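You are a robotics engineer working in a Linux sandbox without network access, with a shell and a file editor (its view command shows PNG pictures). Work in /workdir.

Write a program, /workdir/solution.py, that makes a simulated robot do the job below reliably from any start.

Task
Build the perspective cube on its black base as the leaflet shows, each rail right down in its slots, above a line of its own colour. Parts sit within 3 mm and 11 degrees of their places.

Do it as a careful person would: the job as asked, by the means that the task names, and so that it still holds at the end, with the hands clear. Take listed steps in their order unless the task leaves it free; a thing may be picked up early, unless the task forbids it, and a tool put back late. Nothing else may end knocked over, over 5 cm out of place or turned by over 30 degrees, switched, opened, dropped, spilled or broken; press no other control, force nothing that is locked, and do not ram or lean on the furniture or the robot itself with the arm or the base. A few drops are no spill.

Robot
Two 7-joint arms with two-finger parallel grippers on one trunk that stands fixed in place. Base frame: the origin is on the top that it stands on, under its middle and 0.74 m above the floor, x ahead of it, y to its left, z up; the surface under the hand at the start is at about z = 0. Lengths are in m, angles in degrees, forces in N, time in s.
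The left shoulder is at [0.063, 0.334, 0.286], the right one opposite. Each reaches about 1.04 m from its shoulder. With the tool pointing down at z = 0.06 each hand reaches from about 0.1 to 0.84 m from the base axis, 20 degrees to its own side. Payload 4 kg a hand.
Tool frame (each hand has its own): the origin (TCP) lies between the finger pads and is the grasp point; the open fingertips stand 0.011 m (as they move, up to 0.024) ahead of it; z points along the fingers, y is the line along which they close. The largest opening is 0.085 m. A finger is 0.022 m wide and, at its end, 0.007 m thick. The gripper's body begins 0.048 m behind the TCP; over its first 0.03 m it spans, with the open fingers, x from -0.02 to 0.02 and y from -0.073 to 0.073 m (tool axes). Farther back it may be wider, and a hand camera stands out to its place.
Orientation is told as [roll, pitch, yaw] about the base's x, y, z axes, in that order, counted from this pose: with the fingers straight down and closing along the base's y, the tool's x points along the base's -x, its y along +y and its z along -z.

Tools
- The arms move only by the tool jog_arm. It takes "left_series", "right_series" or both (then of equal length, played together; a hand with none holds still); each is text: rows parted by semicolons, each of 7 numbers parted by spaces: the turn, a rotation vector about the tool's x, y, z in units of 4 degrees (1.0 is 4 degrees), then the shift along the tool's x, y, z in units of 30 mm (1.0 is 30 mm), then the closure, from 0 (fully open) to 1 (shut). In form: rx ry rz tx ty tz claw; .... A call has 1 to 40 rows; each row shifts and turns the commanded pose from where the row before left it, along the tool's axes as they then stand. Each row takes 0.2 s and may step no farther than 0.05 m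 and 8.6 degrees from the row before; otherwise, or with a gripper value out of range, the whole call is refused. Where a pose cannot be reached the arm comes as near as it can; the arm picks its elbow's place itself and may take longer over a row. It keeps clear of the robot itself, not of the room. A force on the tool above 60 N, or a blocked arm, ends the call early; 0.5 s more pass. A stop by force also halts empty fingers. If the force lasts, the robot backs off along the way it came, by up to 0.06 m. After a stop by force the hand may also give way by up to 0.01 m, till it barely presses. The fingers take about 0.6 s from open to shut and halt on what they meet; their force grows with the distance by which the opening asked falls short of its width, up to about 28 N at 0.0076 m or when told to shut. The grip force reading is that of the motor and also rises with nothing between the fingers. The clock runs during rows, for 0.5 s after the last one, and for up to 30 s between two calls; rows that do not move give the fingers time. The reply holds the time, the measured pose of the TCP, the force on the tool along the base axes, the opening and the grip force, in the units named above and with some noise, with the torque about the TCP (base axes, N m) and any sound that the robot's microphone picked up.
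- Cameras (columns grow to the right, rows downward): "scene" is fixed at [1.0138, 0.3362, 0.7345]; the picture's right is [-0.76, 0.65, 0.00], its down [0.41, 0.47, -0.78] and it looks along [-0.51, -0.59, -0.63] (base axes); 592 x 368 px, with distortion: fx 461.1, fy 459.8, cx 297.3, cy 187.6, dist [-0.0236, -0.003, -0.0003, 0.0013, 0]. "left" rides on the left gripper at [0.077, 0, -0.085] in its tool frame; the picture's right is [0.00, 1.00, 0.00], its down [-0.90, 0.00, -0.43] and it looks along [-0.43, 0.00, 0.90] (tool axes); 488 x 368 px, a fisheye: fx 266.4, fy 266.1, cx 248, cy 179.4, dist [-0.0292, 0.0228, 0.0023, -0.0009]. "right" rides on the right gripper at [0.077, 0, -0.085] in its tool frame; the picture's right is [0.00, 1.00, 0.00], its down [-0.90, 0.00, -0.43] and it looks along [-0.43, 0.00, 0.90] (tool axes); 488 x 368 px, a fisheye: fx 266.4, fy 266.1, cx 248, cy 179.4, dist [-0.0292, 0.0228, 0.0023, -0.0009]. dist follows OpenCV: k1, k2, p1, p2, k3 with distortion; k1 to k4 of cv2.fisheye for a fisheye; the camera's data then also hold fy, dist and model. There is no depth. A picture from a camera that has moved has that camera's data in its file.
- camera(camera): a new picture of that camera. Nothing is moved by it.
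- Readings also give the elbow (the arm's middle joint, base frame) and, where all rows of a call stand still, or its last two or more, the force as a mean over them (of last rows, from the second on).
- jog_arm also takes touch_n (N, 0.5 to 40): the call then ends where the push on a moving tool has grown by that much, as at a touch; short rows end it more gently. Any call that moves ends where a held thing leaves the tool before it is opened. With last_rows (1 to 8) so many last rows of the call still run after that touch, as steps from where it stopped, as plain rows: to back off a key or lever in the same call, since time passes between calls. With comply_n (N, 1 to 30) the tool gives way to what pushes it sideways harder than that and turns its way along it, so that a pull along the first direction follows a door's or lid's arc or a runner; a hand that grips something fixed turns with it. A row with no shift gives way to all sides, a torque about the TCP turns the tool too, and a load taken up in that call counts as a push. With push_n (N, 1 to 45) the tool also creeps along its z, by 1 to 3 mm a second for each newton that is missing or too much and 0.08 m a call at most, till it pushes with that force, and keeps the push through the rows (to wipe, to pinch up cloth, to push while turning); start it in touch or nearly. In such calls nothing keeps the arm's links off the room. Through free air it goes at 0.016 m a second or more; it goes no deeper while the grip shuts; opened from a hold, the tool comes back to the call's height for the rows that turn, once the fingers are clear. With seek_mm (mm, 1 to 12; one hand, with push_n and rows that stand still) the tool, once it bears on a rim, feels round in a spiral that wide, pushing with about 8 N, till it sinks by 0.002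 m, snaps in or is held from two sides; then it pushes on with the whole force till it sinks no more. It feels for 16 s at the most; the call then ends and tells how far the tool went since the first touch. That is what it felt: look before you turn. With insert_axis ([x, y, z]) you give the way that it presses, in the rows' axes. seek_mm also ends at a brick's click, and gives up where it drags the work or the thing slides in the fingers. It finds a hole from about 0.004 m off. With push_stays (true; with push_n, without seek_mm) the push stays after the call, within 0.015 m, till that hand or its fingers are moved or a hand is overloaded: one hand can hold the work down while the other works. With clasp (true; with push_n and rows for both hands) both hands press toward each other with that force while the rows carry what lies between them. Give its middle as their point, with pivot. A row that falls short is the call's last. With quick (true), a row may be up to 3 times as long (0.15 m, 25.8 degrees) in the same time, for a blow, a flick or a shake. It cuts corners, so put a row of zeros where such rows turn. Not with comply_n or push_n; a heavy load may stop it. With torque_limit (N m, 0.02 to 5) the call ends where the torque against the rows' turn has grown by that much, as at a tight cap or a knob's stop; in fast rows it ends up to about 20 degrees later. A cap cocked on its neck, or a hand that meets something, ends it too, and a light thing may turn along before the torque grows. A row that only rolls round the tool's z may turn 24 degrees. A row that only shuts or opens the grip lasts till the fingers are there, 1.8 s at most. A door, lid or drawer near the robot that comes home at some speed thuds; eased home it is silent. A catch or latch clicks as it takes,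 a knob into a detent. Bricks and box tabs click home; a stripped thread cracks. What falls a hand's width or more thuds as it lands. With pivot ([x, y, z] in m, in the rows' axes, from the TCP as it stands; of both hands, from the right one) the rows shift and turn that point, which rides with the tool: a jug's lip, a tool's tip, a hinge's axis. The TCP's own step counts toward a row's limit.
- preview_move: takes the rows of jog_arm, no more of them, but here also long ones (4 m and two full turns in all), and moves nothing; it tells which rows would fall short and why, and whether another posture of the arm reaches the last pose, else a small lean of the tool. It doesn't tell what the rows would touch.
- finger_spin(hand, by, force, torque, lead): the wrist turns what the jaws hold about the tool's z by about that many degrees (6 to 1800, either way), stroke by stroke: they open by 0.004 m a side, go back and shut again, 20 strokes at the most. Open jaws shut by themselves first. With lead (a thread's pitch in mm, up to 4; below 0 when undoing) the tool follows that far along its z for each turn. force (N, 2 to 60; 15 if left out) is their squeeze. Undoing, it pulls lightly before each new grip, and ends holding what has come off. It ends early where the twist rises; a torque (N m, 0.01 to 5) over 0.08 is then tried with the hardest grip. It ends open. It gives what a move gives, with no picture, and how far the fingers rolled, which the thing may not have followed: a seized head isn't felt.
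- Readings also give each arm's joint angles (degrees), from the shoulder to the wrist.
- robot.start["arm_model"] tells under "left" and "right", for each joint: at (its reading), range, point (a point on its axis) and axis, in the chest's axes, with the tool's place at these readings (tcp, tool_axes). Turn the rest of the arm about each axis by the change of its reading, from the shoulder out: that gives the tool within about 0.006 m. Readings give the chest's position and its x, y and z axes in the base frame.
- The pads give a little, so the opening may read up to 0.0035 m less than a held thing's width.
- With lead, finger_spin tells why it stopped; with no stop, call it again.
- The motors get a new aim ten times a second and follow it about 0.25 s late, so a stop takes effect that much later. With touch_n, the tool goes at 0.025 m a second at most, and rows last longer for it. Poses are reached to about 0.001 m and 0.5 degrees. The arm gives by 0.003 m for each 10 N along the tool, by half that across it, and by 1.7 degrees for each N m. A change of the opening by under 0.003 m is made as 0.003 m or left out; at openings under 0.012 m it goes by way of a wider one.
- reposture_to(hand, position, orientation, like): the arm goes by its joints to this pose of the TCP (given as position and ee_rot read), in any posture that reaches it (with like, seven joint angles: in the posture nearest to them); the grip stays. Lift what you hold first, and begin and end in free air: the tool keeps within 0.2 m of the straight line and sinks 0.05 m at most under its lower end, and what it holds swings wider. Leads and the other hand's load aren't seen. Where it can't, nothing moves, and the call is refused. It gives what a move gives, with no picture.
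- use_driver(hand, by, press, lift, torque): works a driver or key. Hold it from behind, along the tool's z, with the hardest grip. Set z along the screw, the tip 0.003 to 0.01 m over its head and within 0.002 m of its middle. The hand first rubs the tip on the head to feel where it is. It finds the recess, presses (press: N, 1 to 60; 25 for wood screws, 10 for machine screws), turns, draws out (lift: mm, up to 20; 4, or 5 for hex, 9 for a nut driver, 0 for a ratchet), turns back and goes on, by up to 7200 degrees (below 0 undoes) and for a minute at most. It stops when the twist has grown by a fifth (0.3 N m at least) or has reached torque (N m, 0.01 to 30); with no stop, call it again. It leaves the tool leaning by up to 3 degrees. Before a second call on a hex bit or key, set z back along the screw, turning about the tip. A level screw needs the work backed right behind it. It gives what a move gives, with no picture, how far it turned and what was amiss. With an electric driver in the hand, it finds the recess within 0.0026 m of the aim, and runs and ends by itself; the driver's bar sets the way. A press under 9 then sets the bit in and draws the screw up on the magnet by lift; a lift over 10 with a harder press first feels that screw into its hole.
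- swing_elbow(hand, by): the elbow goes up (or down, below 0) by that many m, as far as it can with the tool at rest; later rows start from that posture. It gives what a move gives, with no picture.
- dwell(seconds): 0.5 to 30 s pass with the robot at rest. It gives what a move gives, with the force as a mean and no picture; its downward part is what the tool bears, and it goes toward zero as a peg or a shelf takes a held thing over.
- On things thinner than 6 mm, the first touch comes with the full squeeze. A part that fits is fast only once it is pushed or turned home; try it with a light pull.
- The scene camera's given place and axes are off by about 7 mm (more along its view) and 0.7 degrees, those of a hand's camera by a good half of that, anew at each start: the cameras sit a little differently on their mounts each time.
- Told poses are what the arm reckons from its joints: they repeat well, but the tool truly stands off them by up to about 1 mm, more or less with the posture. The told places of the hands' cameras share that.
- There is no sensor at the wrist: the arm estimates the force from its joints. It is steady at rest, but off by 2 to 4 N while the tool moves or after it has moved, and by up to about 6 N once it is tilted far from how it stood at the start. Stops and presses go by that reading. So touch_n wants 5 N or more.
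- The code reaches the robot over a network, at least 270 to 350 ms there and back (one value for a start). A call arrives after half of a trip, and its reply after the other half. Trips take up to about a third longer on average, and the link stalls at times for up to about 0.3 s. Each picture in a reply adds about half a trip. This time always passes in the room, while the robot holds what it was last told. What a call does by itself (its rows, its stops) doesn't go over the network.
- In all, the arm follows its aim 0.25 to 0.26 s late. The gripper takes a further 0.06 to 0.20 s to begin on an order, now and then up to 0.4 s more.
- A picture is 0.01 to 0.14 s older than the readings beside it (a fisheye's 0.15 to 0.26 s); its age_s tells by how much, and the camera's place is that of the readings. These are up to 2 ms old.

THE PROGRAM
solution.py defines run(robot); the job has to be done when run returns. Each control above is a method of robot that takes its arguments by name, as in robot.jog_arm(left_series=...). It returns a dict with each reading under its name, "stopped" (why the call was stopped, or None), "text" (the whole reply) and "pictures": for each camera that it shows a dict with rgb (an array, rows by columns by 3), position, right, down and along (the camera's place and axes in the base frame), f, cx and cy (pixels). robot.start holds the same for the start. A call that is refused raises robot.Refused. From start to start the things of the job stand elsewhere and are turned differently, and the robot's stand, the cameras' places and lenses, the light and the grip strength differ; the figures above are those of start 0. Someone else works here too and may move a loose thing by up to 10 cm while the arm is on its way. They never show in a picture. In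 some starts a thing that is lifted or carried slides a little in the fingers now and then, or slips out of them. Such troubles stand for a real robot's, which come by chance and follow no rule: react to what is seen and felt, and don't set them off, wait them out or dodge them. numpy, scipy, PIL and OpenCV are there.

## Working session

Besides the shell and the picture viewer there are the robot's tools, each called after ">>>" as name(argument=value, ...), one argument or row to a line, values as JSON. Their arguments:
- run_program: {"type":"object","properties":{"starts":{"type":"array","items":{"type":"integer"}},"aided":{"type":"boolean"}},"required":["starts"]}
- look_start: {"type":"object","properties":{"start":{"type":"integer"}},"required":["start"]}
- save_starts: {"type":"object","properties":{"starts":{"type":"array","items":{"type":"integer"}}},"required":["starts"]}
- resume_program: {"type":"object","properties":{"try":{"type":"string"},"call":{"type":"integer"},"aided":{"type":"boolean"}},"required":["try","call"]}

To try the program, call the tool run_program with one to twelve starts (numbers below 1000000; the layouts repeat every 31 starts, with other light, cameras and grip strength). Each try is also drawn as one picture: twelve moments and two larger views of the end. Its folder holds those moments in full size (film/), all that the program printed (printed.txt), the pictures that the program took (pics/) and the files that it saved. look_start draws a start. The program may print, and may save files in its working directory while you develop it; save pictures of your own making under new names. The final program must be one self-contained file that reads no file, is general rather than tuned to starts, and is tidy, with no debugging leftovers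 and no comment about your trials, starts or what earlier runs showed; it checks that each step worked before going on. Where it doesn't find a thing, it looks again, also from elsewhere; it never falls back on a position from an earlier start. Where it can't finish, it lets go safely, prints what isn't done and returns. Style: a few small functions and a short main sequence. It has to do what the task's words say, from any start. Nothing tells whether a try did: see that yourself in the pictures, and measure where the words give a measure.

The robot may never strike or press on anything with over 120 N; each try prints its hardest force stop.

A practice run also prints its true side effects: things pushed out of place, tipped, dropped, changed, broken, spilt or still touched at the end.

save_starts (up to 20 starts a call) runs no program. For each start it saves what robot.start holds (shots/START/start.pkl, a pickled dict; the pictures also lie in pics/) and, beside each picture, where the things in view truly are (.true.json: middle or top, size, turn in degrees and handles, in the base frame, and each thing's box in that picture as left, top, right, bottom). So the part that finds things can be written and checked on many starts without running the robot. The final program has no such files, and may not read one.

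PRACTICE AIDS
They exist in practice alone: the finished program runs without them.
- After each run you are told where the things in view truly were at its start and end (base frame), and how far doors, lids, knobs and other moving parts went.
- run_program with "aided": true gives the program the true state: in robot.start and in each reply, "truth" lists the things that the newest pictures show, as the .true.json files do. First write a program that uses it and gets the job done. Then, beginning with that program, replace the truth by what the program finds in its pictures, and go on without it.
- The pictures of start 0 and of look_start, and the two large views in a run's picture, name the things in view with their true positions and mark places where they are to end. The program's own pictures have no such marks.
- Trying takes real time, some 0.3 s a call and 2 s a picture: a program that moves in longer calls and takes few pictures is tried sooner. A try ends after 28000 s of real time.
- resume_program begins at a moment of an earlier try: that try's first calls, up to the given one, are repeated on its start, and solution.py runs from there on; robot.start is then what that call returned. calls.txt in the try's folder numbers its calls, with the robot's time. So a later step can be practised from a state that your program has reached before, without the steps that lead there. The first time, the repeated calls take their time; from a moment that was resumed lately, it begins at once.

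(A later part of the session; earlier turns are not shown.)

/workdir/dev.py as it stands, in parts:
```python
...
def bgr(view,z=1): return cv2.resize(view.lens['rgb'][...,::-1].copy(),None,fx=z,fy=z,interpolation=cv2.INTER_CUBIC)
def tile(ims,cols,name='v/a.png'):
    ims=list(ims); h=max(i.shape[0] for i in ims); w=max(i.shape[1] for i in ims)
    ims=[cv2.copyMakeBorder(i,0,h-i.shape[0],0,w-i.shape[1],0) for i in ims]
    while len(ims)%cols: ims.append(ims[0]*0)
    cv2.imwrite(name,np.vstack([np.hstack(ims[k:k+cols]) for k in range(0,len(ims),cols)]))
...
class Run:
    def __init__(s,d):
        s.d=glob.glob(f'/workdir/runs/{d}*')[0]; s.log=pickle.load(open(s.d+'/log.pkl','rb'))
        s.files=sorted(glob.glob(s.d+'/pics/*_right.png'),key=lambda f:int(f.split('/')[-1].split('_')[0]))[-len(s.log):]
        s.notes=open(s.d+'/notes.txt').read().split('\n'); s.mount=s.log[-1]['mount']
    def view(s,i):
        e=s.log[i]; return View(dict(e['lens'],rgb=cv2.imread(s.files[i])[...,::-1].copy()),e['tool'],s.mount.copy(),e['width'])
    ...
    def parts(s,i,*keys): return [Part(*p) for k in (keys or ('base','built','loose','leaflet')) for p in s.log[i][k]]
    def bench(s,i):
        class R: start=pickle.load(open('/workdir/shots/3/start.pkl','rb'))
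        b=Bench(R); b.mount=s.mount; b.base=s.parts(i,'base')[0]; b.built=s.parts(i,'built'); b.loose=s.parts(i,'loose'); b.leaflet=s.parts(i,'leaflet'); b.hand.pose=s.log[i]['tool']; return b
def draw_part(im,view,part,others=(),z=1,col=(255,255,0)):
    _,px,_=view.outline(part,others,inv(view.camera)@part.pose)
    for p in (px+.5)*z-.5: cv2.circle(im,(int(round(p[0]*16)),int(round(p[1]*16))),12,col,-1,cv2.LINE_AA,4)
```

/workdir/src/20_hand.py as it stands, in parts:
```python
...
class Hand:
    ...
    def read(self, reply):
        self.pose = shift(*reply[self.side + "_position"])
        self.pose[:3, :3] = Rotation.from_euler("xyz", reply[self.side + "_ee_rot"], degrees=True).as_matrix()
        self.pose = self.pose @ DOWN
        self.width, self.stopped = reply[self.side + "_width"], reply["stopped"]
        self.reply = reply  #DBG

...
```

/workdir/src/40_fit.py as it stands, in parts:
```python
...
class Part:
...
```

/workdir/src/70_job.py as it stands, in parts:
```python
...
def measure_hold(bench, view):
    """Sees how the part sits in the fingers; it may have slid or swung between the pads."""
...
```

>>> run_program(
  starts=[7,1,15,26],
  aided=true,
)

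```text
start 7: the program ran to its end; ended at 720 s after 338 calls; force stops 0; side effects: none; picture: runs/010_start7/film.png
truly, at the start (base frame, m): corner block middle [0.468, -0.699, 0.029], turned 92.0 degrees; corner block middle [0.407, -0.66, 0.029], turned 2.0 degrees; corner block middle [0.275, -0.682, 0.029], turned 93.0 degrees; corner block middle [0.201, -0.697, 0.029], turned 146.0 degrees; corner block middle [0.435, 0.048, 0.029], turned -2.0 degrees; corner block middle [0.34, 0.063, 0.029], turned -107.0 degrees; corner block middle [0.275, 0.048, 0.029], turned -175.0 degrees; corner block middle [0.175, 0.06, 0.029], turned 134.0 degrees; red rail middle [0.445, -0.552, 0.018], turned -89.0 degrees; red rail middle [0.39, -0.552, 0.018], turned -92.0 degrees; red rail middle [0.335, -0.552, 0.018], turned -88.0 degrees; red rail middle [0.242, -0.547, 0.018], turned 96.0 degrees; green rail middle [0.445, -0.082, 0.018], turned -89.0 degrees; green rail middle [0.39, -0.082, 0.018], turned -92.0 degrees; green rail middle [0.335, -0.082, 0.018], turned -88.0 degrees; green rail middle [0.28, -0.082, 0.018], turned -91.0 degrees
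truly, at the end (base frame, m): corner block middle [0.468, -0.699, 0.029], turned 92.0 degrees; corner block middle [0.407, -0.66, 0.029], turned 3.0 degrees; corner block middle [0.375, -0.402, 0.047], turned 90.0 degrees; corner block middle [0.201, -0.697, 0.029], turned 146.0 degrees; corner block middle [0.375, -0.231, 0.047], turned 180.0 degrees; corner block middle [0.205, -0.231, 0.047], turned -90.0 degrees; corner block middle [0.275, 0.048, 0.029], turned -175.0 degrees; corner block middle [0.205, -0.401, 0.047], turned 0.0 degrees; red rail middle [0.375, -0.317, 0.047], turned -90.0 degrees; red rail middle [0.39, -0.552, 0.018], turned -92.0 degrees; red rail middle [0.205, -0.317, 0.047], turned 90.0 degrees; red rail middle [0.242, -0.547, 0.018], turned 96.0 degrees; green rail middle [0.291, -0.401, 0.047], turned 0.0 degrees; green rail middle [0.291, -0.231, 0.047], turned 0.0 degrees; green rail middle [0.335, -0.082, 0.018], turned -88.0 degrees; green rail middle [0.28, -0.082, 0.018], turned -91.0 degrees
Setback: the blue part is no longer there
Setback: it does not go in
Setback: it is not seen in its place
Setback: no blue part lies so that it can be put in
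Setback: no blue part lies so that it can be put in
Setback: no blue part lies so that it can be put in
Not done: post 4, top block 1, top block 2, top block 3, top block 4, top green rail 1, top green rail 2, top red rail 1, top red rail 2

start 1: the program ran to its end; ended at 919 s after 389 calls; force stops 0; side effects: none; picture: runs/010_start1/film.png
truly, at the start (base frame, m): corner block middle [0.5, -0.623, 0.029], turned -43.0 degrees; corner block middle [0.405, -0.632, 0.029], turned 5.0 degrees; corner block middle [0.256, -0.653, 0.029], turned -176.0 degrees; corner block middle [0.161, -0.63, 0.02], turned -62.0 degrees; corner block middle [0.53, 0.122, 0.029], turned -109.0 degrees; corner block middle [0.387, 0.094, 0.029], turned 176.0 degrees; corner block middle [0.318, 0.094, 0.029], turned -118.0 degrees; corner block middle [0.181, 0.036, 0.027], turned 171.0 degrees; red rail middle [0.495, -0.502, 0.018], turned -89.0 degrees; red rail middle [0.44, -0.502, 0.018], turned -92.0 degrees; red rail middle [0.385, -0.502, 0.018], turned -88.0 degrees; red rail middle [0.33, -0.502, 0.018], turned -91.0 degrees; green rail middle [0.495, -0.032, 0.018], turned -89.0 degrees; green rail middle [0.44, -0.032, 0.018], turned -92.0 degrees; green rail middle [0.385, -0.032, 0.018], turned -88.0 degrees; green rail middle [0.33, -0.032, 0.018], turned -91.0 degrees
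truly, at the end (base frame, m): corner block middle [0.425, -0.352, 0.047], turned 90.0 degrees; corner block middle [0.255, -0.352, 0.047], turned 0.0 degrees; corner block middle [0.256, -0.351, 0.217], turned 0.0 degrees; corner block middle [0.425, -0.182, 0.217], turned -180.0 degrees; corner block middle [0.426, -0.352, 0.217], turned 90.0 degrees; corner block middle [0.425, -0.182, 0.047], turned 179.0 degrees; corner block middle [0.255, -0.182, 0.047], turned -90.0 degrees; corner block middle [0.255, -0.182, 0.217], turned -90.0 degrees; red rail middle [0.426, -0.266, 0.217], turned -90.0 degrees; red rail middle [0.425, -0.267, 0.047], turned 90.0 degrees; red rail middle [0.255, -0.266, 0.047], turned 90.0 degrees; red rail middle [0.255, -0.267, 0.217], turned 91.0 degrees; green rail middle [0.34, -0.182, 0.047], turned 0.0 degrees; green rail middle [0.341, -0.182, 0.217], turned -180.0 degrees; green rail middle [0.341, -0.351, 0.047], turned -180.0 degrees; green rail middle [0.341, -0.351, 0.217], turned 0.0 degrees
Setback: it does not go in
Not done: nothing

start 15: the program ran to its end; ended at 634 s after 296 calls; force stops 0; side effects: none; picture: runs/010_start15/film.png
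truly, at the start (base frame, m): corner block middle [0.421, -0.66, 0.029], turned 96.0 degrees; corner block middle [0.355, -0.682, 0.029], turned 5.0 degrees; corner block middle [0.291, -0.699, 0.029], turned -92.0 degrees; corner block middle [0.215, -0.694, 0.029], turned 16.0 degrees; corner block middle [0.435, 0.048, 0.029], turned -2.0 degrees; corner block middle [0.354, 0.067, 0.029], turned -66.0 degrees; corner block middle [0.275, 0.048, 0.029], turned -175.0 degrees; corner block middle [0.277, 0.189, 0.02], turned -155.0 degrees; red rail middle [0.445, -0.552, 0.018], turned -89.0 degrees; red rail middle [0.39, -0.552, 0.018], turned -92.0 degrees; red rail middle [0.335, -0.552, 0.018], turned -88.0 degrees; red rail middle [0.28, -0.552, 0.018], turned -91.0 degrees; green rail middle [0.445, -0.082, 0.018], turned -89.0 degrees; green rail middle [0.39, -0.082, 0.018], turned -92.0 degrees; green rail middle [0.335, -0.082, 0.018], turned -88.0 degrees; green rail middle [0.28, -0.082, 0.018], turned -91.0 degrees
truly, at the end (base frame, m): corner block middle [0.376, -0.402, 0.047], turned 90.0 degrees; corner block middle [0.205, -0.402, 0.047], turned -1.0 degrees; corner block middle [0.291, -0.699, 0.029], turned -92.0 degrees; corner block middle [0.215, -0.694, 0.029], turned 16.0 degrees; corner block middle [0.375, -0.232, 0.047], turned 180.0 degrees; corner block middle [0.206, -0.232, 0.047], turned -90.0 degrees; corner block middle [0.275, 0.048, 0.029], turned -175.0 degrees; corner block middle [0.277, 0.189, 0.02], turned -155.0 degrees; red rail middle [0.375, -0.318, 0.047], turned -90.0 degrees; red rail middle [0.206, -0.316, 0.047], turned 90.0 degrees; red rail middle [0.335, -0.552, 0.018], turned -88.0 degrees; red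 rail middle [0.28, -0.552, 0.018], turned -91.0 degrees; green rail middle [0.291, -0.402, 0.047], turned 0.0 degrees; green rail middle [0.291, -0.231, 0.047], turned 0.0 degrees; green rail middle [0.335, -0.082, 0.018], turned -88.0 degrees; green rail middle [0.28, -0.082, 0.018], turned -91.0 degrees
Setback: the blue part is no longer there
Setback: it is not seen in its place
Setback: no blue part lies so that it can be put in
Setback: no blue part lies so that it can be put in
Setback: no blue part lies so that it can be put in
Setback: no blue part lies so that it can be put in
Not done: post 4, top block 1, top block 2, top block 3, top block 4, top green rail 1, top green rail 2, top red rail 1, top red rail 2

start 26: the program ran to its end; ended at 850 s after 361 calls; force stops 0; side effects: none; picture: runs/010_start26/film.png
truly, at the start (base frame, m): corner block middle [0.591, -0.701, 0.027], turned 125.0 degrees; corner block middle [0.455, -0.682, 0.029], turned 5.0 degrees; corner block middle [0.358, -0.704, 0.029], turned 135.0 degrees; corner block middle [0.225, -0.689, 0.025], turned 87.0 degrees; corner block middle [0.58, 0.045, 0.029], turned 6.0 degrees; corner block middle [0.455, 0.048, 0.029], turned -86.0 degrees; corner block middle [0.375, 0.048, 0.029], turned -175.0 degrees; corner block middle [0.215, 0.008, 0.025], turned 158.0 degrees; red rail middle [0.545, -0.552, 0.018], turned -89.0 degrees; red rail middle [0.49, -0.552, 0.018], turned -92.0 degrees; red rail middle [0.435, -0.552, 0.018], turned -88.0 degrees; red rail middle [0.38, -0.552, 0.018], turned -91.0 degrees; green rail middle [0.545, -0.082, 0.018], turned -89.0 degrees; green rail middle [0.49, -0.082, 0.018], turned -92.0 degrees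; green rail middle [0.435, -0.082, 0.018], turned -88.0 degrees; green rail middle [0.38, -0.082, 0.018], turned -91.0 degrees
truly, at the end (base frame, m): corner block middle [0.305, -0.232, 0.217], turned -90.0 degrees; corner block middle [0.475, -0.402, 0.047], turned 90.0 degrees; corner block middle [0.305, -0.402, 0.047], turned 0.0 degrees; corner block middle [0.475, -0.232, 0.217], turned 180.0 degrees; corner block middle [0.307, -0.402, 0.217], turned 0.0 degrees; corner block middle [0.475, -0.232, 0.047], turned -180.0 degrees; corner block middle [0.305, -0.232, 0.047], turned -90.0 degrees; corner block middle [0.475, -0.402, 0.217], turned 90.0 degrees; red rail middle [0.306, -0.317, 0.217], turned 91.0 degrees; red rail middle [0.475, -0.317, 0.047], turned -90.0 degrees; red rail middle [0.305, -0.317, 0.047], turned 90.0 degrees; red rail middle [0.475, -0.316, 0.217], turned -90.0 degrees; green rail middle [0.39, -0.232, 0.217], turned -180.0 degrees; green rail middle [0.39, -0.232, 0.047], turned -180.0 degrees; green rail middle [0.391, -0.402, 0.047], turned 0.0 degrees; green rail middle [0.391, -0.401, 0.217], turned 0.0 degrees
Setback: the block part is not in the fingers
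Not done: nothing
```

```bash
cd /workdir; cat > rep.sh <<'EOF'
#!/bin/bash
# rep.sh run from to : filtered notes
sed -n "/===== $2/,/===== $3/p" runs/$1*/notes.txt | grep -v "^jog" | cut -c1-${4:-190}
EOF
chmod +x rep.sh; sed -n "/===== bottom red rail 2/,\$p" runs/010_start7/notes.txt | grep -v "^jog\|^look\|^found [rgb][erl][deo]" | cut -c1-200 | head -70
```

```text
===== bottom red rail 2
chose red [ 334.7 -551.4   16.7] yaw 92.0 tilt 4.2 q0.69 cost 14.0 pitch -35 yaw -90 tips [ 0.33 -0.   -0.47]
pick red [ 335.4 -549.2   16.7] yaw 92.0 tilt 2.0 q0.76 was red [ 334.7 -551.4   16.7] yaw 92.0 tilt 4.2 q0.69 TRUTH err [ 0.4  2.8 -1.3] yaw -0.0 tilt 0
hold q0.55 (0.55) slid [ 1.32 -0.22 -2.53] [-0.16  0.85 -0.27] TRUTH err [-0.5 -0.  -1.4] yaw 0.1 tilt 1
bearer block [ 204.9 -230.7   47. ] yaw -90.0 tilt 0.0 q0.75 moved [-1.07  0.13 -0.07] TRUTH err [-0.1  1.3  0. ] yaw 0.0 tilt 0
bearer block [ 205.  -400.9   46.9] yaw 0.1 tilt 0.0 q0.35 moved [-0.39  0.03  0.  ] TRUTH err [ 0.   1.1 -0.1] yaw 0.1 tilt 0
short 13.3
hold q0.69 (0.24) slid [ 0.45  0.12 -2.79] [ 0.01 12.52  0.05] TRUTH err [-0.4  1.3 -0.3] yaw 0.2 tilt 12
bearer block [ 204.6 -230.9   47. ] yaw -90.0 tilt 0.0 q0.77 moved [-0.32 -0.17 -0.04] TRUTH err [-0.4  0.1 -0. ] yaw 0.0 tilt 0
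bearer block [ 205.1 -400.9   46.9] yaw 0.2 tilt 0.0 q0.60 moved [-0.34  0.11 -0.  ] TRUTH err [ 0.1  0.1 -0.1] yaw 0.2 tilt 0
short -0.4
placed red [ 204.6 -314.3   46.8] yaw -90.0 tilt 0.4 q0.85 moved [-0.09  1.95  0.03] TRUTH err [-0.4  2.7 -0.2] yaw 0.0 tilt 0
===== post 1
chose blue [ 195.5 -586.5   92.4] yaw -0.1 tilt 0.0 q0.70 cost 2.0 pitch -0 yaw -90 tips [-0. -0. 29.]
pick blue [ 195.6 -586.6   91.2] yaw -0.3 tilt 0.2 q0.77 was blue [ 195.5 -586.5   92.4] yaw -0.1 tilt 0.0 q0.70 
hold q0.57 (0.57) slid [-1.1  -0.16  1.93] [-0.11  0.77  0.02] 
bearer block [ 205.1 -401.    46.9] yaw 0.2 tilt 0.0 q0.70 moved [ 0.07 -0.15  0.05] TRUTH err [ 0.1  1.  -0.1] yaw 0.2 tilt 0
short -2.3
placed blue [ 204.7 -402.1  129.9] yaw 177.6 tilt 0.5 q0.69 moved [-0.64  0.02 -0.  ] 
===== post 2
chose blue [ 195.3 -126.4   92.4] yaw 2.9 tilt 0.0 q0.68 cost 1.0 pitch -0 yaw -90 tips [-0.  0. 29.]
pick blue [ 178.7 -114.    92.3] yaw -0.6 tilt 0.1 q0.10 was blue [ 195.3 -126.4   92.4] yaw 2.9 tilt 0.0 q0.68 
SETBACK the blue part is no longer there
again block 0.62/0.8 block 0.65/0.3 block 0.67/0.1 block 0.67/1.6 green 0.63/1.2 green 0.70/1.0 red 0.61/1.6 red 0.66/2.4 blue 0.62/1.7 blue 0.65/0.3 blue 0.23/2.6 blue 0.68/1.1 red 0.73/0.5 red 0.74/
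found blue [195.1 -46.5  91.5] yaw 88.8 tilt 0.0 q0.65 
found blue [ 195.7 -506.2   92.9] yaw -5.2 tilt 0.0 q0.68 
===== post 2
chose blue [195.1 -46.5  91.5] yaw 88.8 tilt 0.0 q0.65 cost 1.2 pitch -0 yaw -90 tips [-0.  0. 29.]
pick blue [195.  -47.1  90.5] yaw 89.7 tilt 0.1 q0.79 was blue [195.1 -46.5  91.5] yaw 88.8 tilt 0.0 q0.65 
hold q0.70 (0.70) slid [-1.75 -0.15  2.3 ] [-0.09  0.64  0.01] 
bearer block [ 375.2 -401.8   47.1] yaw 90.0 tilt 0.0 q0.72 moved [-0.36  0.05  0.02] TRUTH err [0.2 0.2 0.1] yaw 0.0 tilt 0
short 10.9
hold q0.72 (0.72) slid [-0.17 -0.05  0.6 ] [0.04 0.29 0.04] 
bearer block [ 375.3 -401.7   47.2] yaw 89.7 tilt 0.0 q0.68 moved [0.12 0.11 0.05] TRUTH err [0.3 0.3 0.2] yaw -0.3 tilt 0
short 10.2
hold q0.71 (0.71) slid [-0.04 -0.03  0.19] [0.04 0.17 0.05] 
bearer block [ 375.4 -402.    47.2] yaw 89.8 tilt 0.0 q0.68 moved [ 0.06 -0.28  0.03] TRUTH err [0.4 0.  0.2] yaw -0.2 tilt 0
short 10.0
SETBACK it does not go in
hold q0.70 (0.70) slid [ 0.17  0.02 -0.05] [-0.03  0.06  0.04] 
bearer base [ 290.7 -316.1   27.1] yaw 0.0 tilt 0.0 q0.00 moved [0. 0. 0.] 
short -2.3
placed blue [193.9 -47.5  88.5] yaw 90.0 tilt 0.1 q0.79 moved [-0.37  0.07  0.28] 
again block 0.65/0.4 block 0.68/0.6 block 0.65/0.2 block 0.68/0.3 green 0.67/1.1 green 0.68/1.0 red 0.61/0.9 red 0.65/0.7 blue 0.60/1.1 blue 0.73/0.5 red 0.72/0.4 red 0.75/0.2 green 0.72/0.2 green 0.7
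found blue [ 195.6 -506.3   93.4] yaw -4.8 tilt 0.0 q0.73 
found blue [194.4 -45.7  90.8] yaw 88.3 tilt 0.0 q0.65 
===== post 2
chose blue [ 195.6 -506.3   93.4] yaw -4.8 tilt 0.0 q0.73 cost 1.3 pitch -0 yaw -90 tips [-0.  0. 29.]
pick blue [ 195.6 -506.7   92.3] yaw -0.6 tilt 0.2 q0.78 was blue [ 195.6 -506.3   93.4] yaw -4.8 tilt 0.0 q0.73 
hold q0.70 (0.70) slid [-3.31  0.02  3.11] [-0.28  0.64  0.04] 
bearer block [ 375.3 -401.7   47.2] yaw 90.1 tilt 0.0 q0.70 moved [-0.53  0.09  0.04] TRUTH err [0.3 0.3 0.2] yaw 0.1 tilt 0
short -3.0
placed blue [ 375.6 -402.7  128.5] yaw 89.7 tilt 0.3 q0.82 moved [-0.55 -0.21 -0.6 ] 
SETBACK it is not seen in its place
again block 0.56/0.8 block 0.67/1.4 block 0.67/0.1 block 0.66/0.2 green 0.62/1.2 green 0.72/1.0 red 0.58/1.4 red 0.54/1.3 blue 0.54/1.0 red 0.70/0.8 red 0.75/0.5 green 0.74/0.3 green 0.72/0.2 block 0.
found blue [194.2 -45.6  90.9] yaw 87.9 tilt 0.0 q0.64 
===== post 3
chose blue [194.2 -45.6  90.9] yaw 87.9 tilt 0.0 q0.64 cost 2.8 pitch -0 yaw -90 tips [ 0.  0. 29.]
pick blue [196.9 -45.9  90.9] yaw 89.2 tilt 0.2 q0.77 was blue [194.2 -45.6  90.9] yaw 87.9 tilt 0.0 q0.64 
hold q0.62 (0.58) slid [ 2.97 -0.28 -0.92] [-0.04  0.11  0.01] 
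bearer block [ 375.2 -231.5   47.1] yaw 179.1 tilt 0.0 q0.70 moved [-0.42 -0.    0.05] TRUTH err [0.2 0.5 0.1] yaw 0.1 tilt 0
short -0.7
placed blue [ 374.6 -231.4  132.3] yaw -1.3 tilt 0.9 q0.79 moved [-0.8   0.44  0.99] 
===== post 4
SETBACK no blue part lies so that it can be put in
again block 0.62/1.0 block 0.69/0.9 block 0.70/1.0 block 0.69/0.1 green 0.63/1.0 green 0.71/0.9 red 0.58/0.8 red 0.67/1.2 blue 0.62/1.0 blue 0.75/0.8 blue 0.68/1.2 red 0.73/0.3 red 0.76/0.4 green 0.74
===== post 4
SETBACK no blue part lies so that it can be put in
again block 0.63/0.3 block 0.70/0.7 block 0.71/0.5 block 0.70/0.3 green 0.68/0.9 green 0.68/0.6 red 0.54/0.6 red 0.69/0.6 blue 0.60/0.9 blue 0.71/0.3 blue 0.68/0.2 red 0.72/0.2 red 0.76/0.5 green 0.73
===== post 4
```

View /workdir/runs/010_start7/film.png

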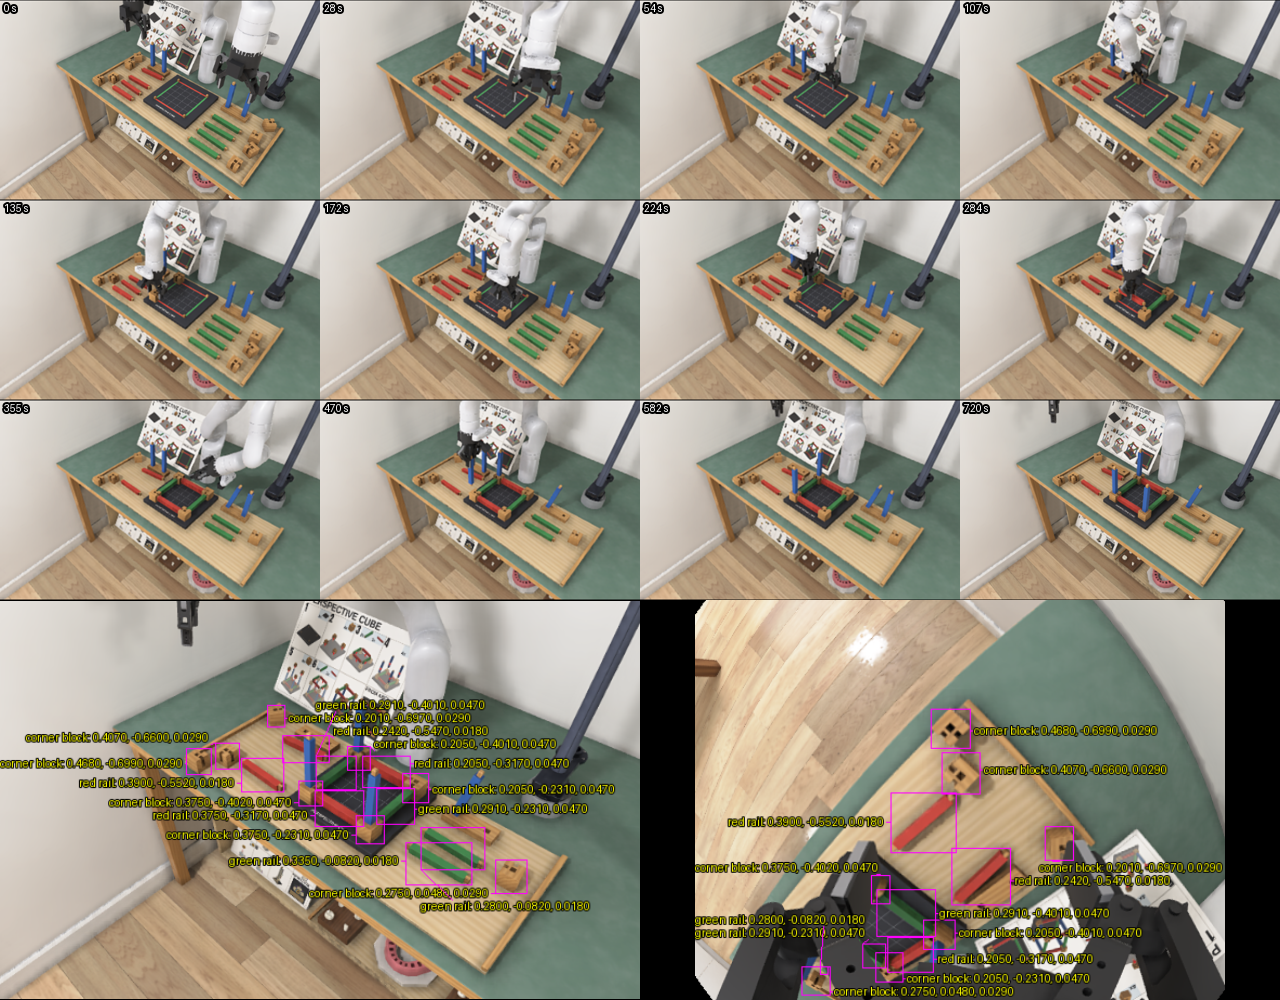

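```bash
cd /workdir && sed -n "/===== bottom red rail 2/,/===== post 1/p" runs/010_start7/notes.txt | grep "^jog" | cut -c1-160; echo; sed -n "/===== bottom red rail 2/,/===== post 4/p" runs/010_start15/notes.txt | grep -v "^look\|^found [rgb][erl][deo]\|^again" | grep -v "^jog [0-9]* {} .* None" | cut -c1-170 | head -50
```

```text
jog 15 {} off [-0.05  1.41  0.57] [ 0.06 -0.02  0.52] w 27.6 F [0.1, 0.7, -0.6] J [-35  53  37  86 -36  88  -6] None
jog 4 {} off [0.23 0.28 0.3 ] [-0.56  0.07  0.07] w 27.6 F [0.8, 1.4, 0.0] J [-36  54  36  88 -37  87  -3] None
jog 18 {'touch_n': 8} off [-0.48 -0.25  0.13] [0.24 0.07 0.07] w 27.6 F [0.8, 1.5, -0.1] J [-34  56  34  95 -41  79   0] None
jog 3 {} off [-0.02 -0.11  0.14] [0.1 0.  0. ] w 18.0 F [0.9, 1.3, -0.1] J [-34  56  34  96 -41  79   0] None
jog 6 {} off [ 0.36  0.   -0.01] [-0. -0.  0.] w 18.0 F [0.9, 1.8, -1.2] J [-34  52  36  95 -39  82  -2] None
jog 30 {} off [-1.18 -0.94 -0.05] [-0.13  0.2   0.1 ] w 18.0 F [0.3, 0.6, -0.2] J [ 52  22  -1 142  28  49  12] None
jog 5 {} off [ 0.08 -0.25 -0.68] [-0.14 -0.05 -0.24] w 18.0 F [1.6, -0.6, 0.0] J [ 54  28  -1 142  29  45   8] None
jog 13 {'touch_n': 12} off [-11.74  -0.24 -15.33] [-0.12 -0.05 -0.08] w 18.0 F [0.6, -0.7, 1.0] J [ 55  32   0 143  32  40   5] stopped in row 9 (right hand): t
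jog 6 {} off [ 1.32  0.5  -0.22] [-0.   0.2  0. ] w 18.0 F [1.9, -0.3, -0.3] J [ 54  26  -2 142  29  46   9] None
jog 7 {} off [-0.03 -0.33  0.02] [ 0.26 -0.15 -0.24] w 18.0 F [-0.3, -0.9, 0.5] J [ 52  23  -2 142  28  49  11] None
jog 7 {} off [-1.12  1.05  0.38] [-0.27  0.06  0.2 ] w 18.0 F [0.5, -1.5, 0.3] J [ 60  39  -1 136  28  54   2] None
jog 13 {'touch_n': 12} off [-4.33 -0.15 -3.54] [ 0.03 -0.43 -0.06] w 18.0 F [1.0, -1.2, 2.3] J [ 60  46   0 135  30  48  -1] stopped in row 13 (right hand): the
jog 3 {} off [ 0.6  -0.6  -0.54] [ 0.  0. -0.] w 37.5 F [1.0, -0.2, 1.5] J [ 60  46   0 135  30  48  -1] None
jog 6 {} off [-0.11  0.1   0.43] [ 0.  0. -0.] w 37.5 F [0.7, -2.1, 2.1] J [ 59  34  -3 134  26  60   5] None

===== bottom red rail 2
chose red [ 390.8 -550.9   17.6] yaw 88.1 tilt 0.0 q0.76 cost 12.0 pitch -35 yaw -90 tips [-0.22  0.    0.31]
pick red [ 391.  -550.4   17.3] yaw 87.8 tilt 0.2 q0.75 was red [ 390.8 -550.9   17.6] yaw 88.1 tilt 0.0 q0.76 TRUTH err [ 1.   1.6 -0.7] yaw -0.2 tilt 0
jog 18 {'touch_n': 8} off [0.37 0.23 0.35] [-0.03 -0.17 -0.01] w 27.8 F [1.5, 0.4, 2.7] J [-34  56  32  91 -44  80  -7] None
hold q0.61 (0.61) slid [-0.3   0.07 -0.63] [-0.06  0.11 -0.04] TRUTH err [-1.1 -0.6 -0.6] yaw -0.2 tilt 0
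bearer block [ 204.9 -231.7   47.2] yaw -89.7 tilt 0.0 q0.75 moved [-0.47 -0.8  -0.09] TRUTH err [-0.1  0.3  0.2] yaw 0.3 tilt 0
bearer block [ 205.7 -401.    47.1] yaw 0.1 tilt 0.0 q0.00 moved [0. 0. 0.] TRUTH err [0.7 1.  0.1] yaw 0.1 tilt 0
jog 13 {'touch_n': 12} off [-12.14  -0.59 -15.91] [-0.24 -0.09 -0.3 ] w 18.1 F [0.7, -0.7, 1.7] J [ 53  31  -2 143  32  41   4] stopped in row 9 (right hand): the force o
short 14.0
hold q0.71 (0.15) slid [ 3.07 -0.    0.11] [ 0.24 15.5  -0.08] TRUTH err [-0.8  0.7 -3.6] yaw 0.1 tilt 12
bearer block [ 204.8 -231.7   47.1] yaw -89.7 tilt 0.0 q0.71 moved [-0.12  0.04 -0.06] TRUTH err [-0.2  0.3  0.1] yaw 0.3 tilt 0
bearer block [ 205.3 -401.3   47.2] yaw 0.3 tilt 0.0 q0.30 moved [-0.37 -0.38  0.04] TRUTH err [0.3 0.7 0.2] yaw 1.3 tilt 0
jog 13 {'touch_n': 12} off [-3.43  0.1  -2.  ] [ 0.03 -0.19  0.01] w 18.1 F [-0.3, -1.1, 2.0] J [ 60  47  -2 133  30  51  -3] stopped in row 13 (right hand): the force on
short -2.1
placed red [ 205.3 -317.1   46.7] yaw -89.9 tilt 0.2 q0.87 moved [-0.06 -0.11  1.45] TRUTH err [-0.7 -1.1 -0.3] yaw 0.1 tilt 0
===== post 1
chose blue [ 196.1 -586.5   91.7] yaw 1.0 tilt 0.0 q0.73 cost 1.8 pitch -0 yaw 90 tips [ 0.  0. 29.]
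pick blue [ 195.8 -586.    90.5] yaw 0.2 tilt 0.2 q0.81 was blue [ 196.1 -586.5   91.7] yaw 1.0 tilt 0.0 q0.73 
jog 18 {'touch_n': 8} off [ 0.24 -0.18  0.36] [ 0.11 -0.22  0.2 ] w 27.8 F [1.1, -0.8, 1.1] J [-22  16  50 129 -19  42  -5] None
hold q0.57 (0.57) slid [ 0.5   0.01 -2.38] [-0.14 -0.2  -0.06] 
bearer block [ 206.1 -400.8   47.2] yaw -1.0 tilt 0.0 q0.81 moved [0.39 0.14 0.04] TRUTH err [1.1 1.2 0.2] yaw 0.0 tilt 0
jog 9 {'touch_n': 12} off [-0.05  0.24 -6.52] [-0.13 -0.18  0.03] w 18.1 F [1.4, -0.1, 0.9] J [ -3 -12  19 142   5  49 -72] stopped in row 9 (right hand): the force on th
short 0.5
placed blue [ 206.  -401.2  132.5] yaw 0.4 tilt 0.6 q0.75 moved [ 0.29 -0.63 -0.27] 
===== post 2
chose blue [ 195.3 -127.    93.2] yaw 92.5 tilt 0.0 q0.73 cost 1.0 pitch -0 yaw 90 tips [ 0. -0. 29.]
pick blue [ 201.2 -141.2   93.1] yaw 90.5 tilt 0.1 q0.20 was blue [ 195.3 -127.    93.2] yaw 92.5 tilt 0.0 q0.73 
SETBACK the blue part is no longer there
found blue [ 196.3 -506.7   92.6] yaw 88.2 tilt 0.0 q0.74 
found blue [194.3 -47.   91.5] yaw 88.4 tilt 0.0 q0.70 
===== post 2
chose blue [ 196.3 -506.7   92.6] yaw 88.2 tilt 0.0 q0.74 cost 1.2 pitch -0 yaw 90 tips [ 0. -0. 29.]
pick blue [ 195.7 -505.8   91.4] yaw 89.0 tilt 0.1 q0.74 was blue [ 196.3 -506.7   92.6] yaw 88.2 tilt 0.0 q0.74 
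jog 18 {'touch_n': 8} off [-0.32  0.73 -0.06] [-0.27  0.02 -0.09] w 28.5 F [1.7, -0.7, 0.4] J [-26   4  28 139  -3  37 -34] None
hold q0.56 (0.56) slid [-0.73 -0.11  1.3 ] [0.18 0.25 0.02] 
bearer block [ 375.9 -401.4   47.2] yaw 89.5 tilt 0.0 q0.83 moved [-0.5  -0.08  0.02] TRUTH err [0.9 0.6 0.2] yaw -0.5 tilt 0
jog 9 {'touch_n': 12} off [-0.44  0.18 -3.86] [-0.02 -0.24 -0.4 ] w 18.1 F [-0.2, 1.5, 11.6] J [ -7  12   8 119  -3  50 -73] None
short -2.1
placed blue [ 375.9 -401.2  131.4] yaw 91.5 tilt 0.8 q0.75 moved [ 0.14 -0.39  1.3 ] 
===== post 3
chose blue [194.3 -47.   91.5] yaw 88.4 tilt 0.0 q0.70 cost 0.8 pitch -0 yaw 90 tips [-0. -0. 29.]
pick blue [194.1 -47.1  90.7] yaw 90.0 tilt 0.1 q0.82 was blue [194.3 -47.   91.5] yaw 88.4 tilt 0.0 q0.70 
jog 18 {'touch_n': 8} off [-0.36  1.33 -0.22] [-0.1   0.09 -0.03] w 27.8 F [0.7, 0.0, 0.4] J [ 42  17 -28 124  12  42 -78] None
hold q0.70 (0.70) slid [-2.08 -0.15  1.79] [ 0.19  0.23 -0.03] 
bearer block [ 375.4 -231.2   47.3] yaw 179.8 tilt 0.0 q0.75 moved [-0.23 -0.37  0.01] TRUTH err [0.4 0.8 0.3] yaw 0.8 tilt 0
jog 9 {'touch_n': 12} off [-1.4   0.04 -2.92] [-0.1   0.05  0.26] w 18.1 F [-1.0, -0.1, 7.4] J [  15   13   -2  118    0   50 -107] None
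short -3.1
placed blue [ 375.2 -230.3  128.5] yaw 0.0 tilt 0.2 q0.82 moved [-0.03 -0.43 -0.72] 
SETBACK it is not seen in its place
===== post 4
```

```bash
cd /workdir && for r in 1 26; do echo "--- $r"; grep -v "^jog\|^look\|^found\|^again" runs/010_start$r/notes.txt | awk '/^=====/{name=$0} /^short/{if($2>3)print name,$0} /^SETBACK|^HEARD/{print name,$0}' | cut -c1-200; done; for r in 7 15 1 26; do grep -A0 "^hold" runs/010_start$r/notes.txt | grep -v TRUTH | cut -c1-80; done
```

```text
--- 1
===== bottom green rail 2 short 13.0
===== bottom green rail 2 short 12.2
===== bottom green rail 2 short 13.6
===== bottom green rail 2 SETBACK it does not go in
===== bottom green rail 2 short 6.3
===== bottom red rail 1 short 12.3
===== bottom red rail 2 short 15.6
--- 26
===== bottom block 2 SETBACK the block part is not in the fingers
===== bottom green rail 1 short 13.1
--
--
--
--
--
--
--
--
--
--
--
hold q0.57 (0.57) slid [-1.1  -0.16  1.93] [-0.11  0.77  0.02] 
--
hold q0.70 (0.70) slid [-1.75 -0.15  2.3 ] [-0.09  0.64  0.01] 
--
hold q0.72 (0.72) slid [-0.17 -0.05  0.6 ] [0.04 0.29 0.04] 
--
hold q0.71 (0.71) slid [-0.04 -0.03  0.19] [0.04 0.17 0.05] 
--
hold q0.70 (0.70) slid [ 0.17  0.02 -0.05] [-0.03  0.06  0.04] 
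--
hold q0.70 (0.70) slid [-3.31  0.02  3.11] [-0.28  0.64  0.04] 
--
hold q0.62 (0.58) slid [ 2.97 -0.28 -0.92] [-0.04  0.11  0.01] 
--
--
--
--
--
--
--
--
--
hold q0.57 (0.57) slid [ 0.5   0.01 -2.38] [-0.14 -0.2  -0.06] 
--
hold q0.56 (0.56) slid [-0.73 -0.11  1.3 ] [0.18 0.25 0.02] 
--
hold q0.70 (0.70) slid [-2.08 -0.15  1.79] [ 0.19  0.23 -0.03] 
--
--
--
--
--
--
--
--
--
--
--
--
--
--
hold q0.63 (0.63) slid [-1.14 -0.32  1.87] [ 0.07  0.4  -0.  ] 
--
hold q0.70 (0.70) slid [-1.39 -0.06  2.44] [-0.24  0.82  0.  ] 
--
hold q0.60 (0.60) slid [ 1.13  0.03 -1.54] [ 0.2  -0.27  0.04] 
--
hold q0.59 (0.59) slid [ 1.07 -0.18 -0.31] [0.08 0.41 0.01] 
--
--
--
--
--
--
--
--
--
--
--
--
--
--
--
--
--
hold q0.69 (0.69) slid [-1.39  0.02  1.37] [-0.23  0.87 -0.  ] 
--
hold q0.66 (0.66) slid [-0.42  0.09  0.78] [-0.25  0.18  0.03] 
--
hold q0.63 (0.63) slid [ 0.13 -0.11  0.95] [0.09 0.75 0.02] 
--
hold q0.70 (0.70) slid [-1.29 -0.03  1.38] [-0.09  0.75 -0.02] 
--
--
--
--
--
--
--
--
```

```bash
cd /workdir && sed -n "/===== bottom green rail 2/,/===== post 1/p" runs/010_start1/notes.txt | grep -v "^found\|^again\|^jog\|^chose\|^pick" | awk '/^look/{l=$2;next}{print l,$0}' | cut -c1-150;  sed -n "/===== bottom green rail 1/,/===== bottom green rail 2/p" runs/010_start26/notes.txt | grep -v "^found\|^again\|^jog\|^chose\|^pick" | awk '/^look/{l=$2;next}{print l,$0}' | cut -c1-150; grep "^base" runs/010*/notes.txt
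```

```text
 ===== bottom green rail 2
31 hold q0.64 (0.64) slid [ 0.73 -0.22 -0.01] [-0.01  0.53 -0.08] TRUTH err [-0.2 -0.1 -0.3] yaw -0.0 tilt 0
31 bearer block [ 424.9 -182.2   46.9] yaw 179.9 tilt 0.0 q0.81 moved [ 0.21 -0.23 -0.03] TRUTH err [-0.1 -0.2 -0.1] yaw -0.1 tilt 0
31 bearer block [ 255.1 -181.6   46.8] yaw -89.7 tilt 0.0 q0.28 moved [ 0.14  0.   -0.01] TRUTH err [ 0.1  0.4 -0.2] yaw 0.3 tilt 0
31 short 13.0
32 hold q0.68 (0.31) slid [-0.37 -0.02 -0.26] [-0.   12.95  0.09] TRUTH err [-0.6  0.8 -1.8] yaw -0.3 tilt 12
32 bearer block [ 425.1 -182.1   46.9] yaw -180.0 tilt 0.0 q0.81 moved [ 0.25  0.09 -0.  ] TRUTH err [ 0.1 -0.1 -0.1] yaw 0.0 tilt 0
32 bearer block [ 254.1 -181.6   46.9] yaw -90.2 tilt 0.0 q0.35 moved [-0.88  0.    0.05] TRUTH err [-0.9  0.4 -0.1] yaw -0.2 tilt 0
32 short 12.2
33 hold q0.61 (0.16) slid [-1.55 -0.13 -1.3 ] [ 0.04 11.63  0.25] TRUTH err [-0.7  0.5 -1. ] yaw -0.4 tilt 12
33 bearer block [ 425.1 -182.1   46.9] yaw 180.0 tilt 0.0 q0.73 moved [ 0.    0.05 -0.02] TRUTH err [ 0.1 -0.1 -0.1] yaw -0.0 tilt 0
33 bearer block [ 254.8 -181.4   46.8] yaw -89.7 tilt 0.0 q0.29 moved [-0.12  0.24  0.01] TRUTH err [-0.2  0.6 -0.2] yaw 0.3 tilt 0
33 short 13.6
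33 SETBACK it does not go in
34 hold q0.59 (0.20) slid [-1.36  0.15  0.53] [-0.1  12.04 -0.22] TRUTH err [ 0.2 -1.1 -1.1] yaw -0.1 tilt 12
34 bearer base [ 340.  -266.7   26.8] yaw -0.0 tilt 0.0 q0.74 moved [ 0.26  0.04 -0.02] 
34 short 6.3
35 placed green [440.8 -32.9  16.2] yaw 87.6 tilt 0.5 q0.53 moved [ 0.21  0.19 -6.5 ] TRUTH err [-0.2 -1.9 -1.8] yaw -0.4 tilt 0
45 ===== bottom green rail 2
47 hold q0.65 (0.65) slid [ 1.18 -0.37 -0.95] [-0.05  0.18  0.03] TRUTH err [-0.3  0.7 -1.2] yaw 0.4 tilt 0
47 bearer block [ 425.4 -182.2   46.8] yaw 179.8 tilt 0.0 q0.82 moved [ 0.19 -0.16  0.01] TRUTH err [ 0.4 -0.2 -0.2] yaw -0.2 tilt 0
47 bearer block [ 254.5 -181.5   46.8] yaw -90.6 tilt 0.0 q0.39 moved [-0.11  0.    0.01] TRUTH err [-0.5  0.5 -0.2] yaw -0.6 tilt 0
47 short -1.0
48 placed green [ 339.9 -181.5   46.2] yaw 179.9 tilt 0.1 q0.85 moved [-0.16  0.07  0.41] TRUTH err [-0.1  0.5 -0.8] yaw -0.1 tilt 0
48 ===== bottom red rail 1
50 hold q0.69 (0.69) slid [ 0.4  -0.47  0.13] [-0.08 -0.96  0.02] TRUTH err [ 0.9  0.7 -0.6] yaw -0.0 tilt 0
50 bearer block [ 425.2 -351.6   46.9] yaw 90.1 tilt 0.0 q0.77 moved [ 0.59 -0.11  0.05] TRUTH err [ 0.2  0.4 -0.1] yaw 0.1 tilt 0
50 bearer block [ 425.4 -181.9   46.8] yaw 179.9 tilt 0.0 q0.41 moved [0.   0.35 0.02] TRUTH err [ 0.4  0.1 -0.2] yaw -0.1 tilt 0
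50 short 12.3
51 hold q0.69 (0.38) slid [-0.83  0.05 -1.04] [-0.04 11.04  0.09] TRUTH err [ 0.3  0.5 -1.4] yaw -0.1 tilt 12
51 bearer block [ 425.1 -351.3   46.9] yaw 89.9 tilt 0.0 q0.79 moved [-0.16  0.25  0.  ] TRUTH err [ 0.1  0.7 -0.1] yaw -0.1 tilt 0
51 bearer block [ 425.3 -181.5   46.9] yaw 179.6 tilt 0.0 q0.44 moved [-0.09  0.41  0.02] TRUTH err [ 0.3  0.5 -0.1] yaw -0.4 tilt 0
51 short -1.5
52 placed red [ 425.6 -266.4   46.2] yaw -89.8 tilt 0.5 q0.85 moved [ 0.03 -0.05  0.84] TRUTH err [ 0.6  0.6 -0.8] yaw 0.2 tilt 0
52 ===== bottom red rail 2
54 hold q0.63 (0.63) slid [-0.51 -0.23  0.73] [ 0.02  0.14 -0.  ] TRUTH err [-0.4 -1.1 -1.4] yaw -0.1 tilt 0
54 bearer block [ 254.6 -182.    46.8] yaw -90.7 tilt 0.0 q0.80 moved [-0.06 -0.48 -0.02] TRUTH err [-0.4  0.  -0.2] yaw 0.3 tilt 0
54 bearer block [ 254.9 -351.7   46.8] yaw -0.1 tilt 0.0 q0.38 moved [ 0.    0.21 -0.01] TRUTH err [-0.1  0.3 -0.2] yaw -0.1 tilt 0
54 short 15.6
55 hold q0.61 (0.25) slid [ 0.5  -0.03  1.46] [-0.01 12.4   0.05] TRUTH err [ 0.1 -0.8 -0.5] yaw -0.1 tilt 12
55 bearer block [ 254.5 -181.7   46.8] yaw -90.6 tilt 0.0 q0.80 moved [-0.14  0.24  0.06] TRUTH err [-0.5  0.3 -0.2] yaw 0.4 tilt 0
55 bearer block [ 254.9 -352.    46.8] yaw -0.2 tilt 0.0 q0.43 moved [-0.   -0.02 -0.  ] TRUTH err [-0.1  0.  -0.2] yaw 0.8 tilt 0
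55 short -1.1
56 placed red [ 255.2 -267.2   46.2] yaw -89.7 tilt 0.1 q0.87 moved [0.52 0.03 0.38] TRUTH err [ 0.2 -1.2 -0.8] yaw 0.3 tilt 0
56 ===== post 1
 ===== bottom green rail 1
39 hold q0.61 (0.61) slid [ 0.66 -0.2  -1.27] [-0.09  0.69 -0.11] TRUTH err [-0.1 -0.2  0.1] yaw -0.3 tilt 1
39 bearer block [ 304.8 -402.3   47.1] yaw 0.1 tilt 0.0 q0.39 moved [ 0.01 -0.   -0.  ] TRUTH err [-0.2 -0.3  0.1] yaw 0.1 tilt 0
39 bearer block [ 474.5 -401.9   47. ] yaw 90.2 tilt 0.0 q0.66 moved [-0.5  -0.11  0.03] TRUTH err [-0.5  0.1  0. ] yaw 0.2 tilt 0
39 short 13.1
40 hold q0.61 (0.37) slid [-0.34  0.06  0.16] [-0.02 13.16  0.23] TRUTH err [ 0.2  0.3 -1.5] yaw -0.2 tilt 12
40 bearer block [ 304.5 -402.3   47.1] yaw -0.6 tilt 0.0 q0.47 moved [-0.34  0.    0.01] TRUTH err [-0.5 -0.3  0.1] yaw -0.6 tilt 0
40 bearer block [ 474.7 -401.8   47.1] yaw 90.0 tilt 0.0 q0.76 moved [0.17 0.16 0.04] TRUTH err [-0.3  0.2  0.1] yaw 0.0 tilt 0
40 short -1.9
41 placed green [ 390.3 -402.    47.1] yaw -179.7 tilt 0.5 q0.83 moved [ 0.02 -0.02  2.08] TRUTH err [ 0.3 -0.   0.1] yaw 0.3 tilt 0
41 ===== bottom green rail 2
runs/010_start1/notes.txt:base base [ 339.8 -266.9   27. ] yaw -0.0 tilt 0.0 q0.92 mount [ 2.1  -1.56 -0.29]
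runs/010_start15/notes.txt:base base [ 290.2 -316.4   27.1] yaw 0.1 tilt 0.0 q0.83 mount [1.63 0.93 2.73]
runs/010_start26/notes.txt:base base [ 389.5 -317.2   27. ] yaw 0.0 tilt 0.0 q0.76 mount [-0.62  1.91 -1.64]
runs/010_start7/notes.txt:base base [ 290.4 -316.5   27. ] yaw 0.0 tilt 0.0 q0.76 mount [ 3.7  -3.91 -4.71]
```

```bash
cd /workdir && cat > t20.py <<'EOF'
exec(open('dev.py').read())
R=Run('010_start1/'); ims=[]
for i in (31,32,47,48):
    v=R.view(i); b=R.bench(i); z=4; im=bgr(v,z); raw=im.copy()
    if R.log[i]['held']:
        k,ih=R.log[i]['held']; b.held=Part(k,np.eye(4)); b.in_hand=ih; measure_hold(b,v); draw_part(im,v,b.held,[],z)
    for p in R.parts(i+1,'built'): draw_part(im,v,p,[b.held] if b.held else R.parts(i+1,'built'),z,(0,255,255))
    c=lambda a:a[0:800,730:1230]
    ims+=[c(raw),c(im)]
tile(ims[0::2]+ims[1::2],4)
EOF
python3 t20.py
```

```text
Traceback (most recent call last):
  File "/workdir/t20.py", line 2, in <module>
    R=Run('010_start1/'); ims=[]
  File "<string>", line 23, in __init__
FileNotFoundError: [Errno 2] No such file or directory: '/workdir/runs/010_start1/film/log.pkl'
```

View /workdir/v/a.png

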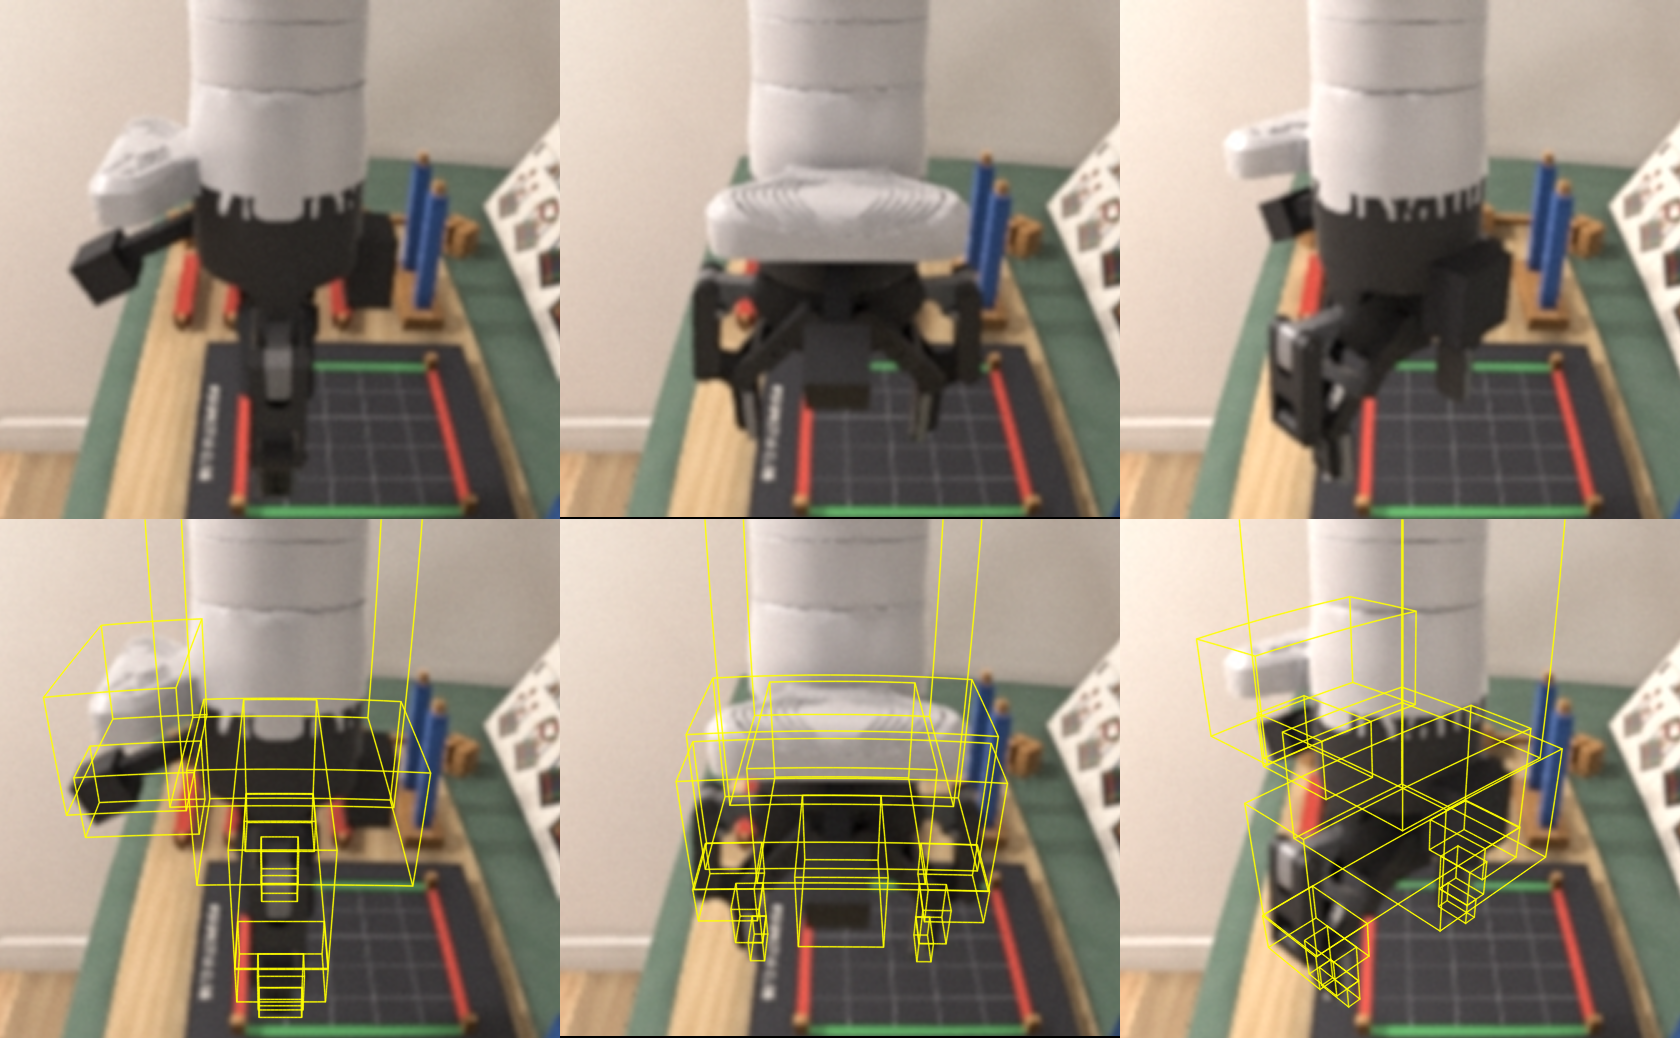

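```bash
cd /workdir && sed -i "s#s.d=glob.glob(f'/workdir/runs/{d}\*')\[0\]#s.d=sorted(glob.glob(f'/workdir/runs/{d}*'))[0]#" dev.py && sed -i "s#b.built=s.parts(i,'built'); b.loose=s.parts(i,'loose'); b.leaflet=s.parts(i,'leaflet');#[seat.accept(p,b.base) for p in s.parts(i,'built') for seat in b.seats]; b.loose=s.parts(i,'loose'); b.standing=s.parts(i,'leaflet');#" dev.py && sed -i "s#010_start1/#010_start1#" t20.py && python3 t20.py
```

```text
(no output)
```

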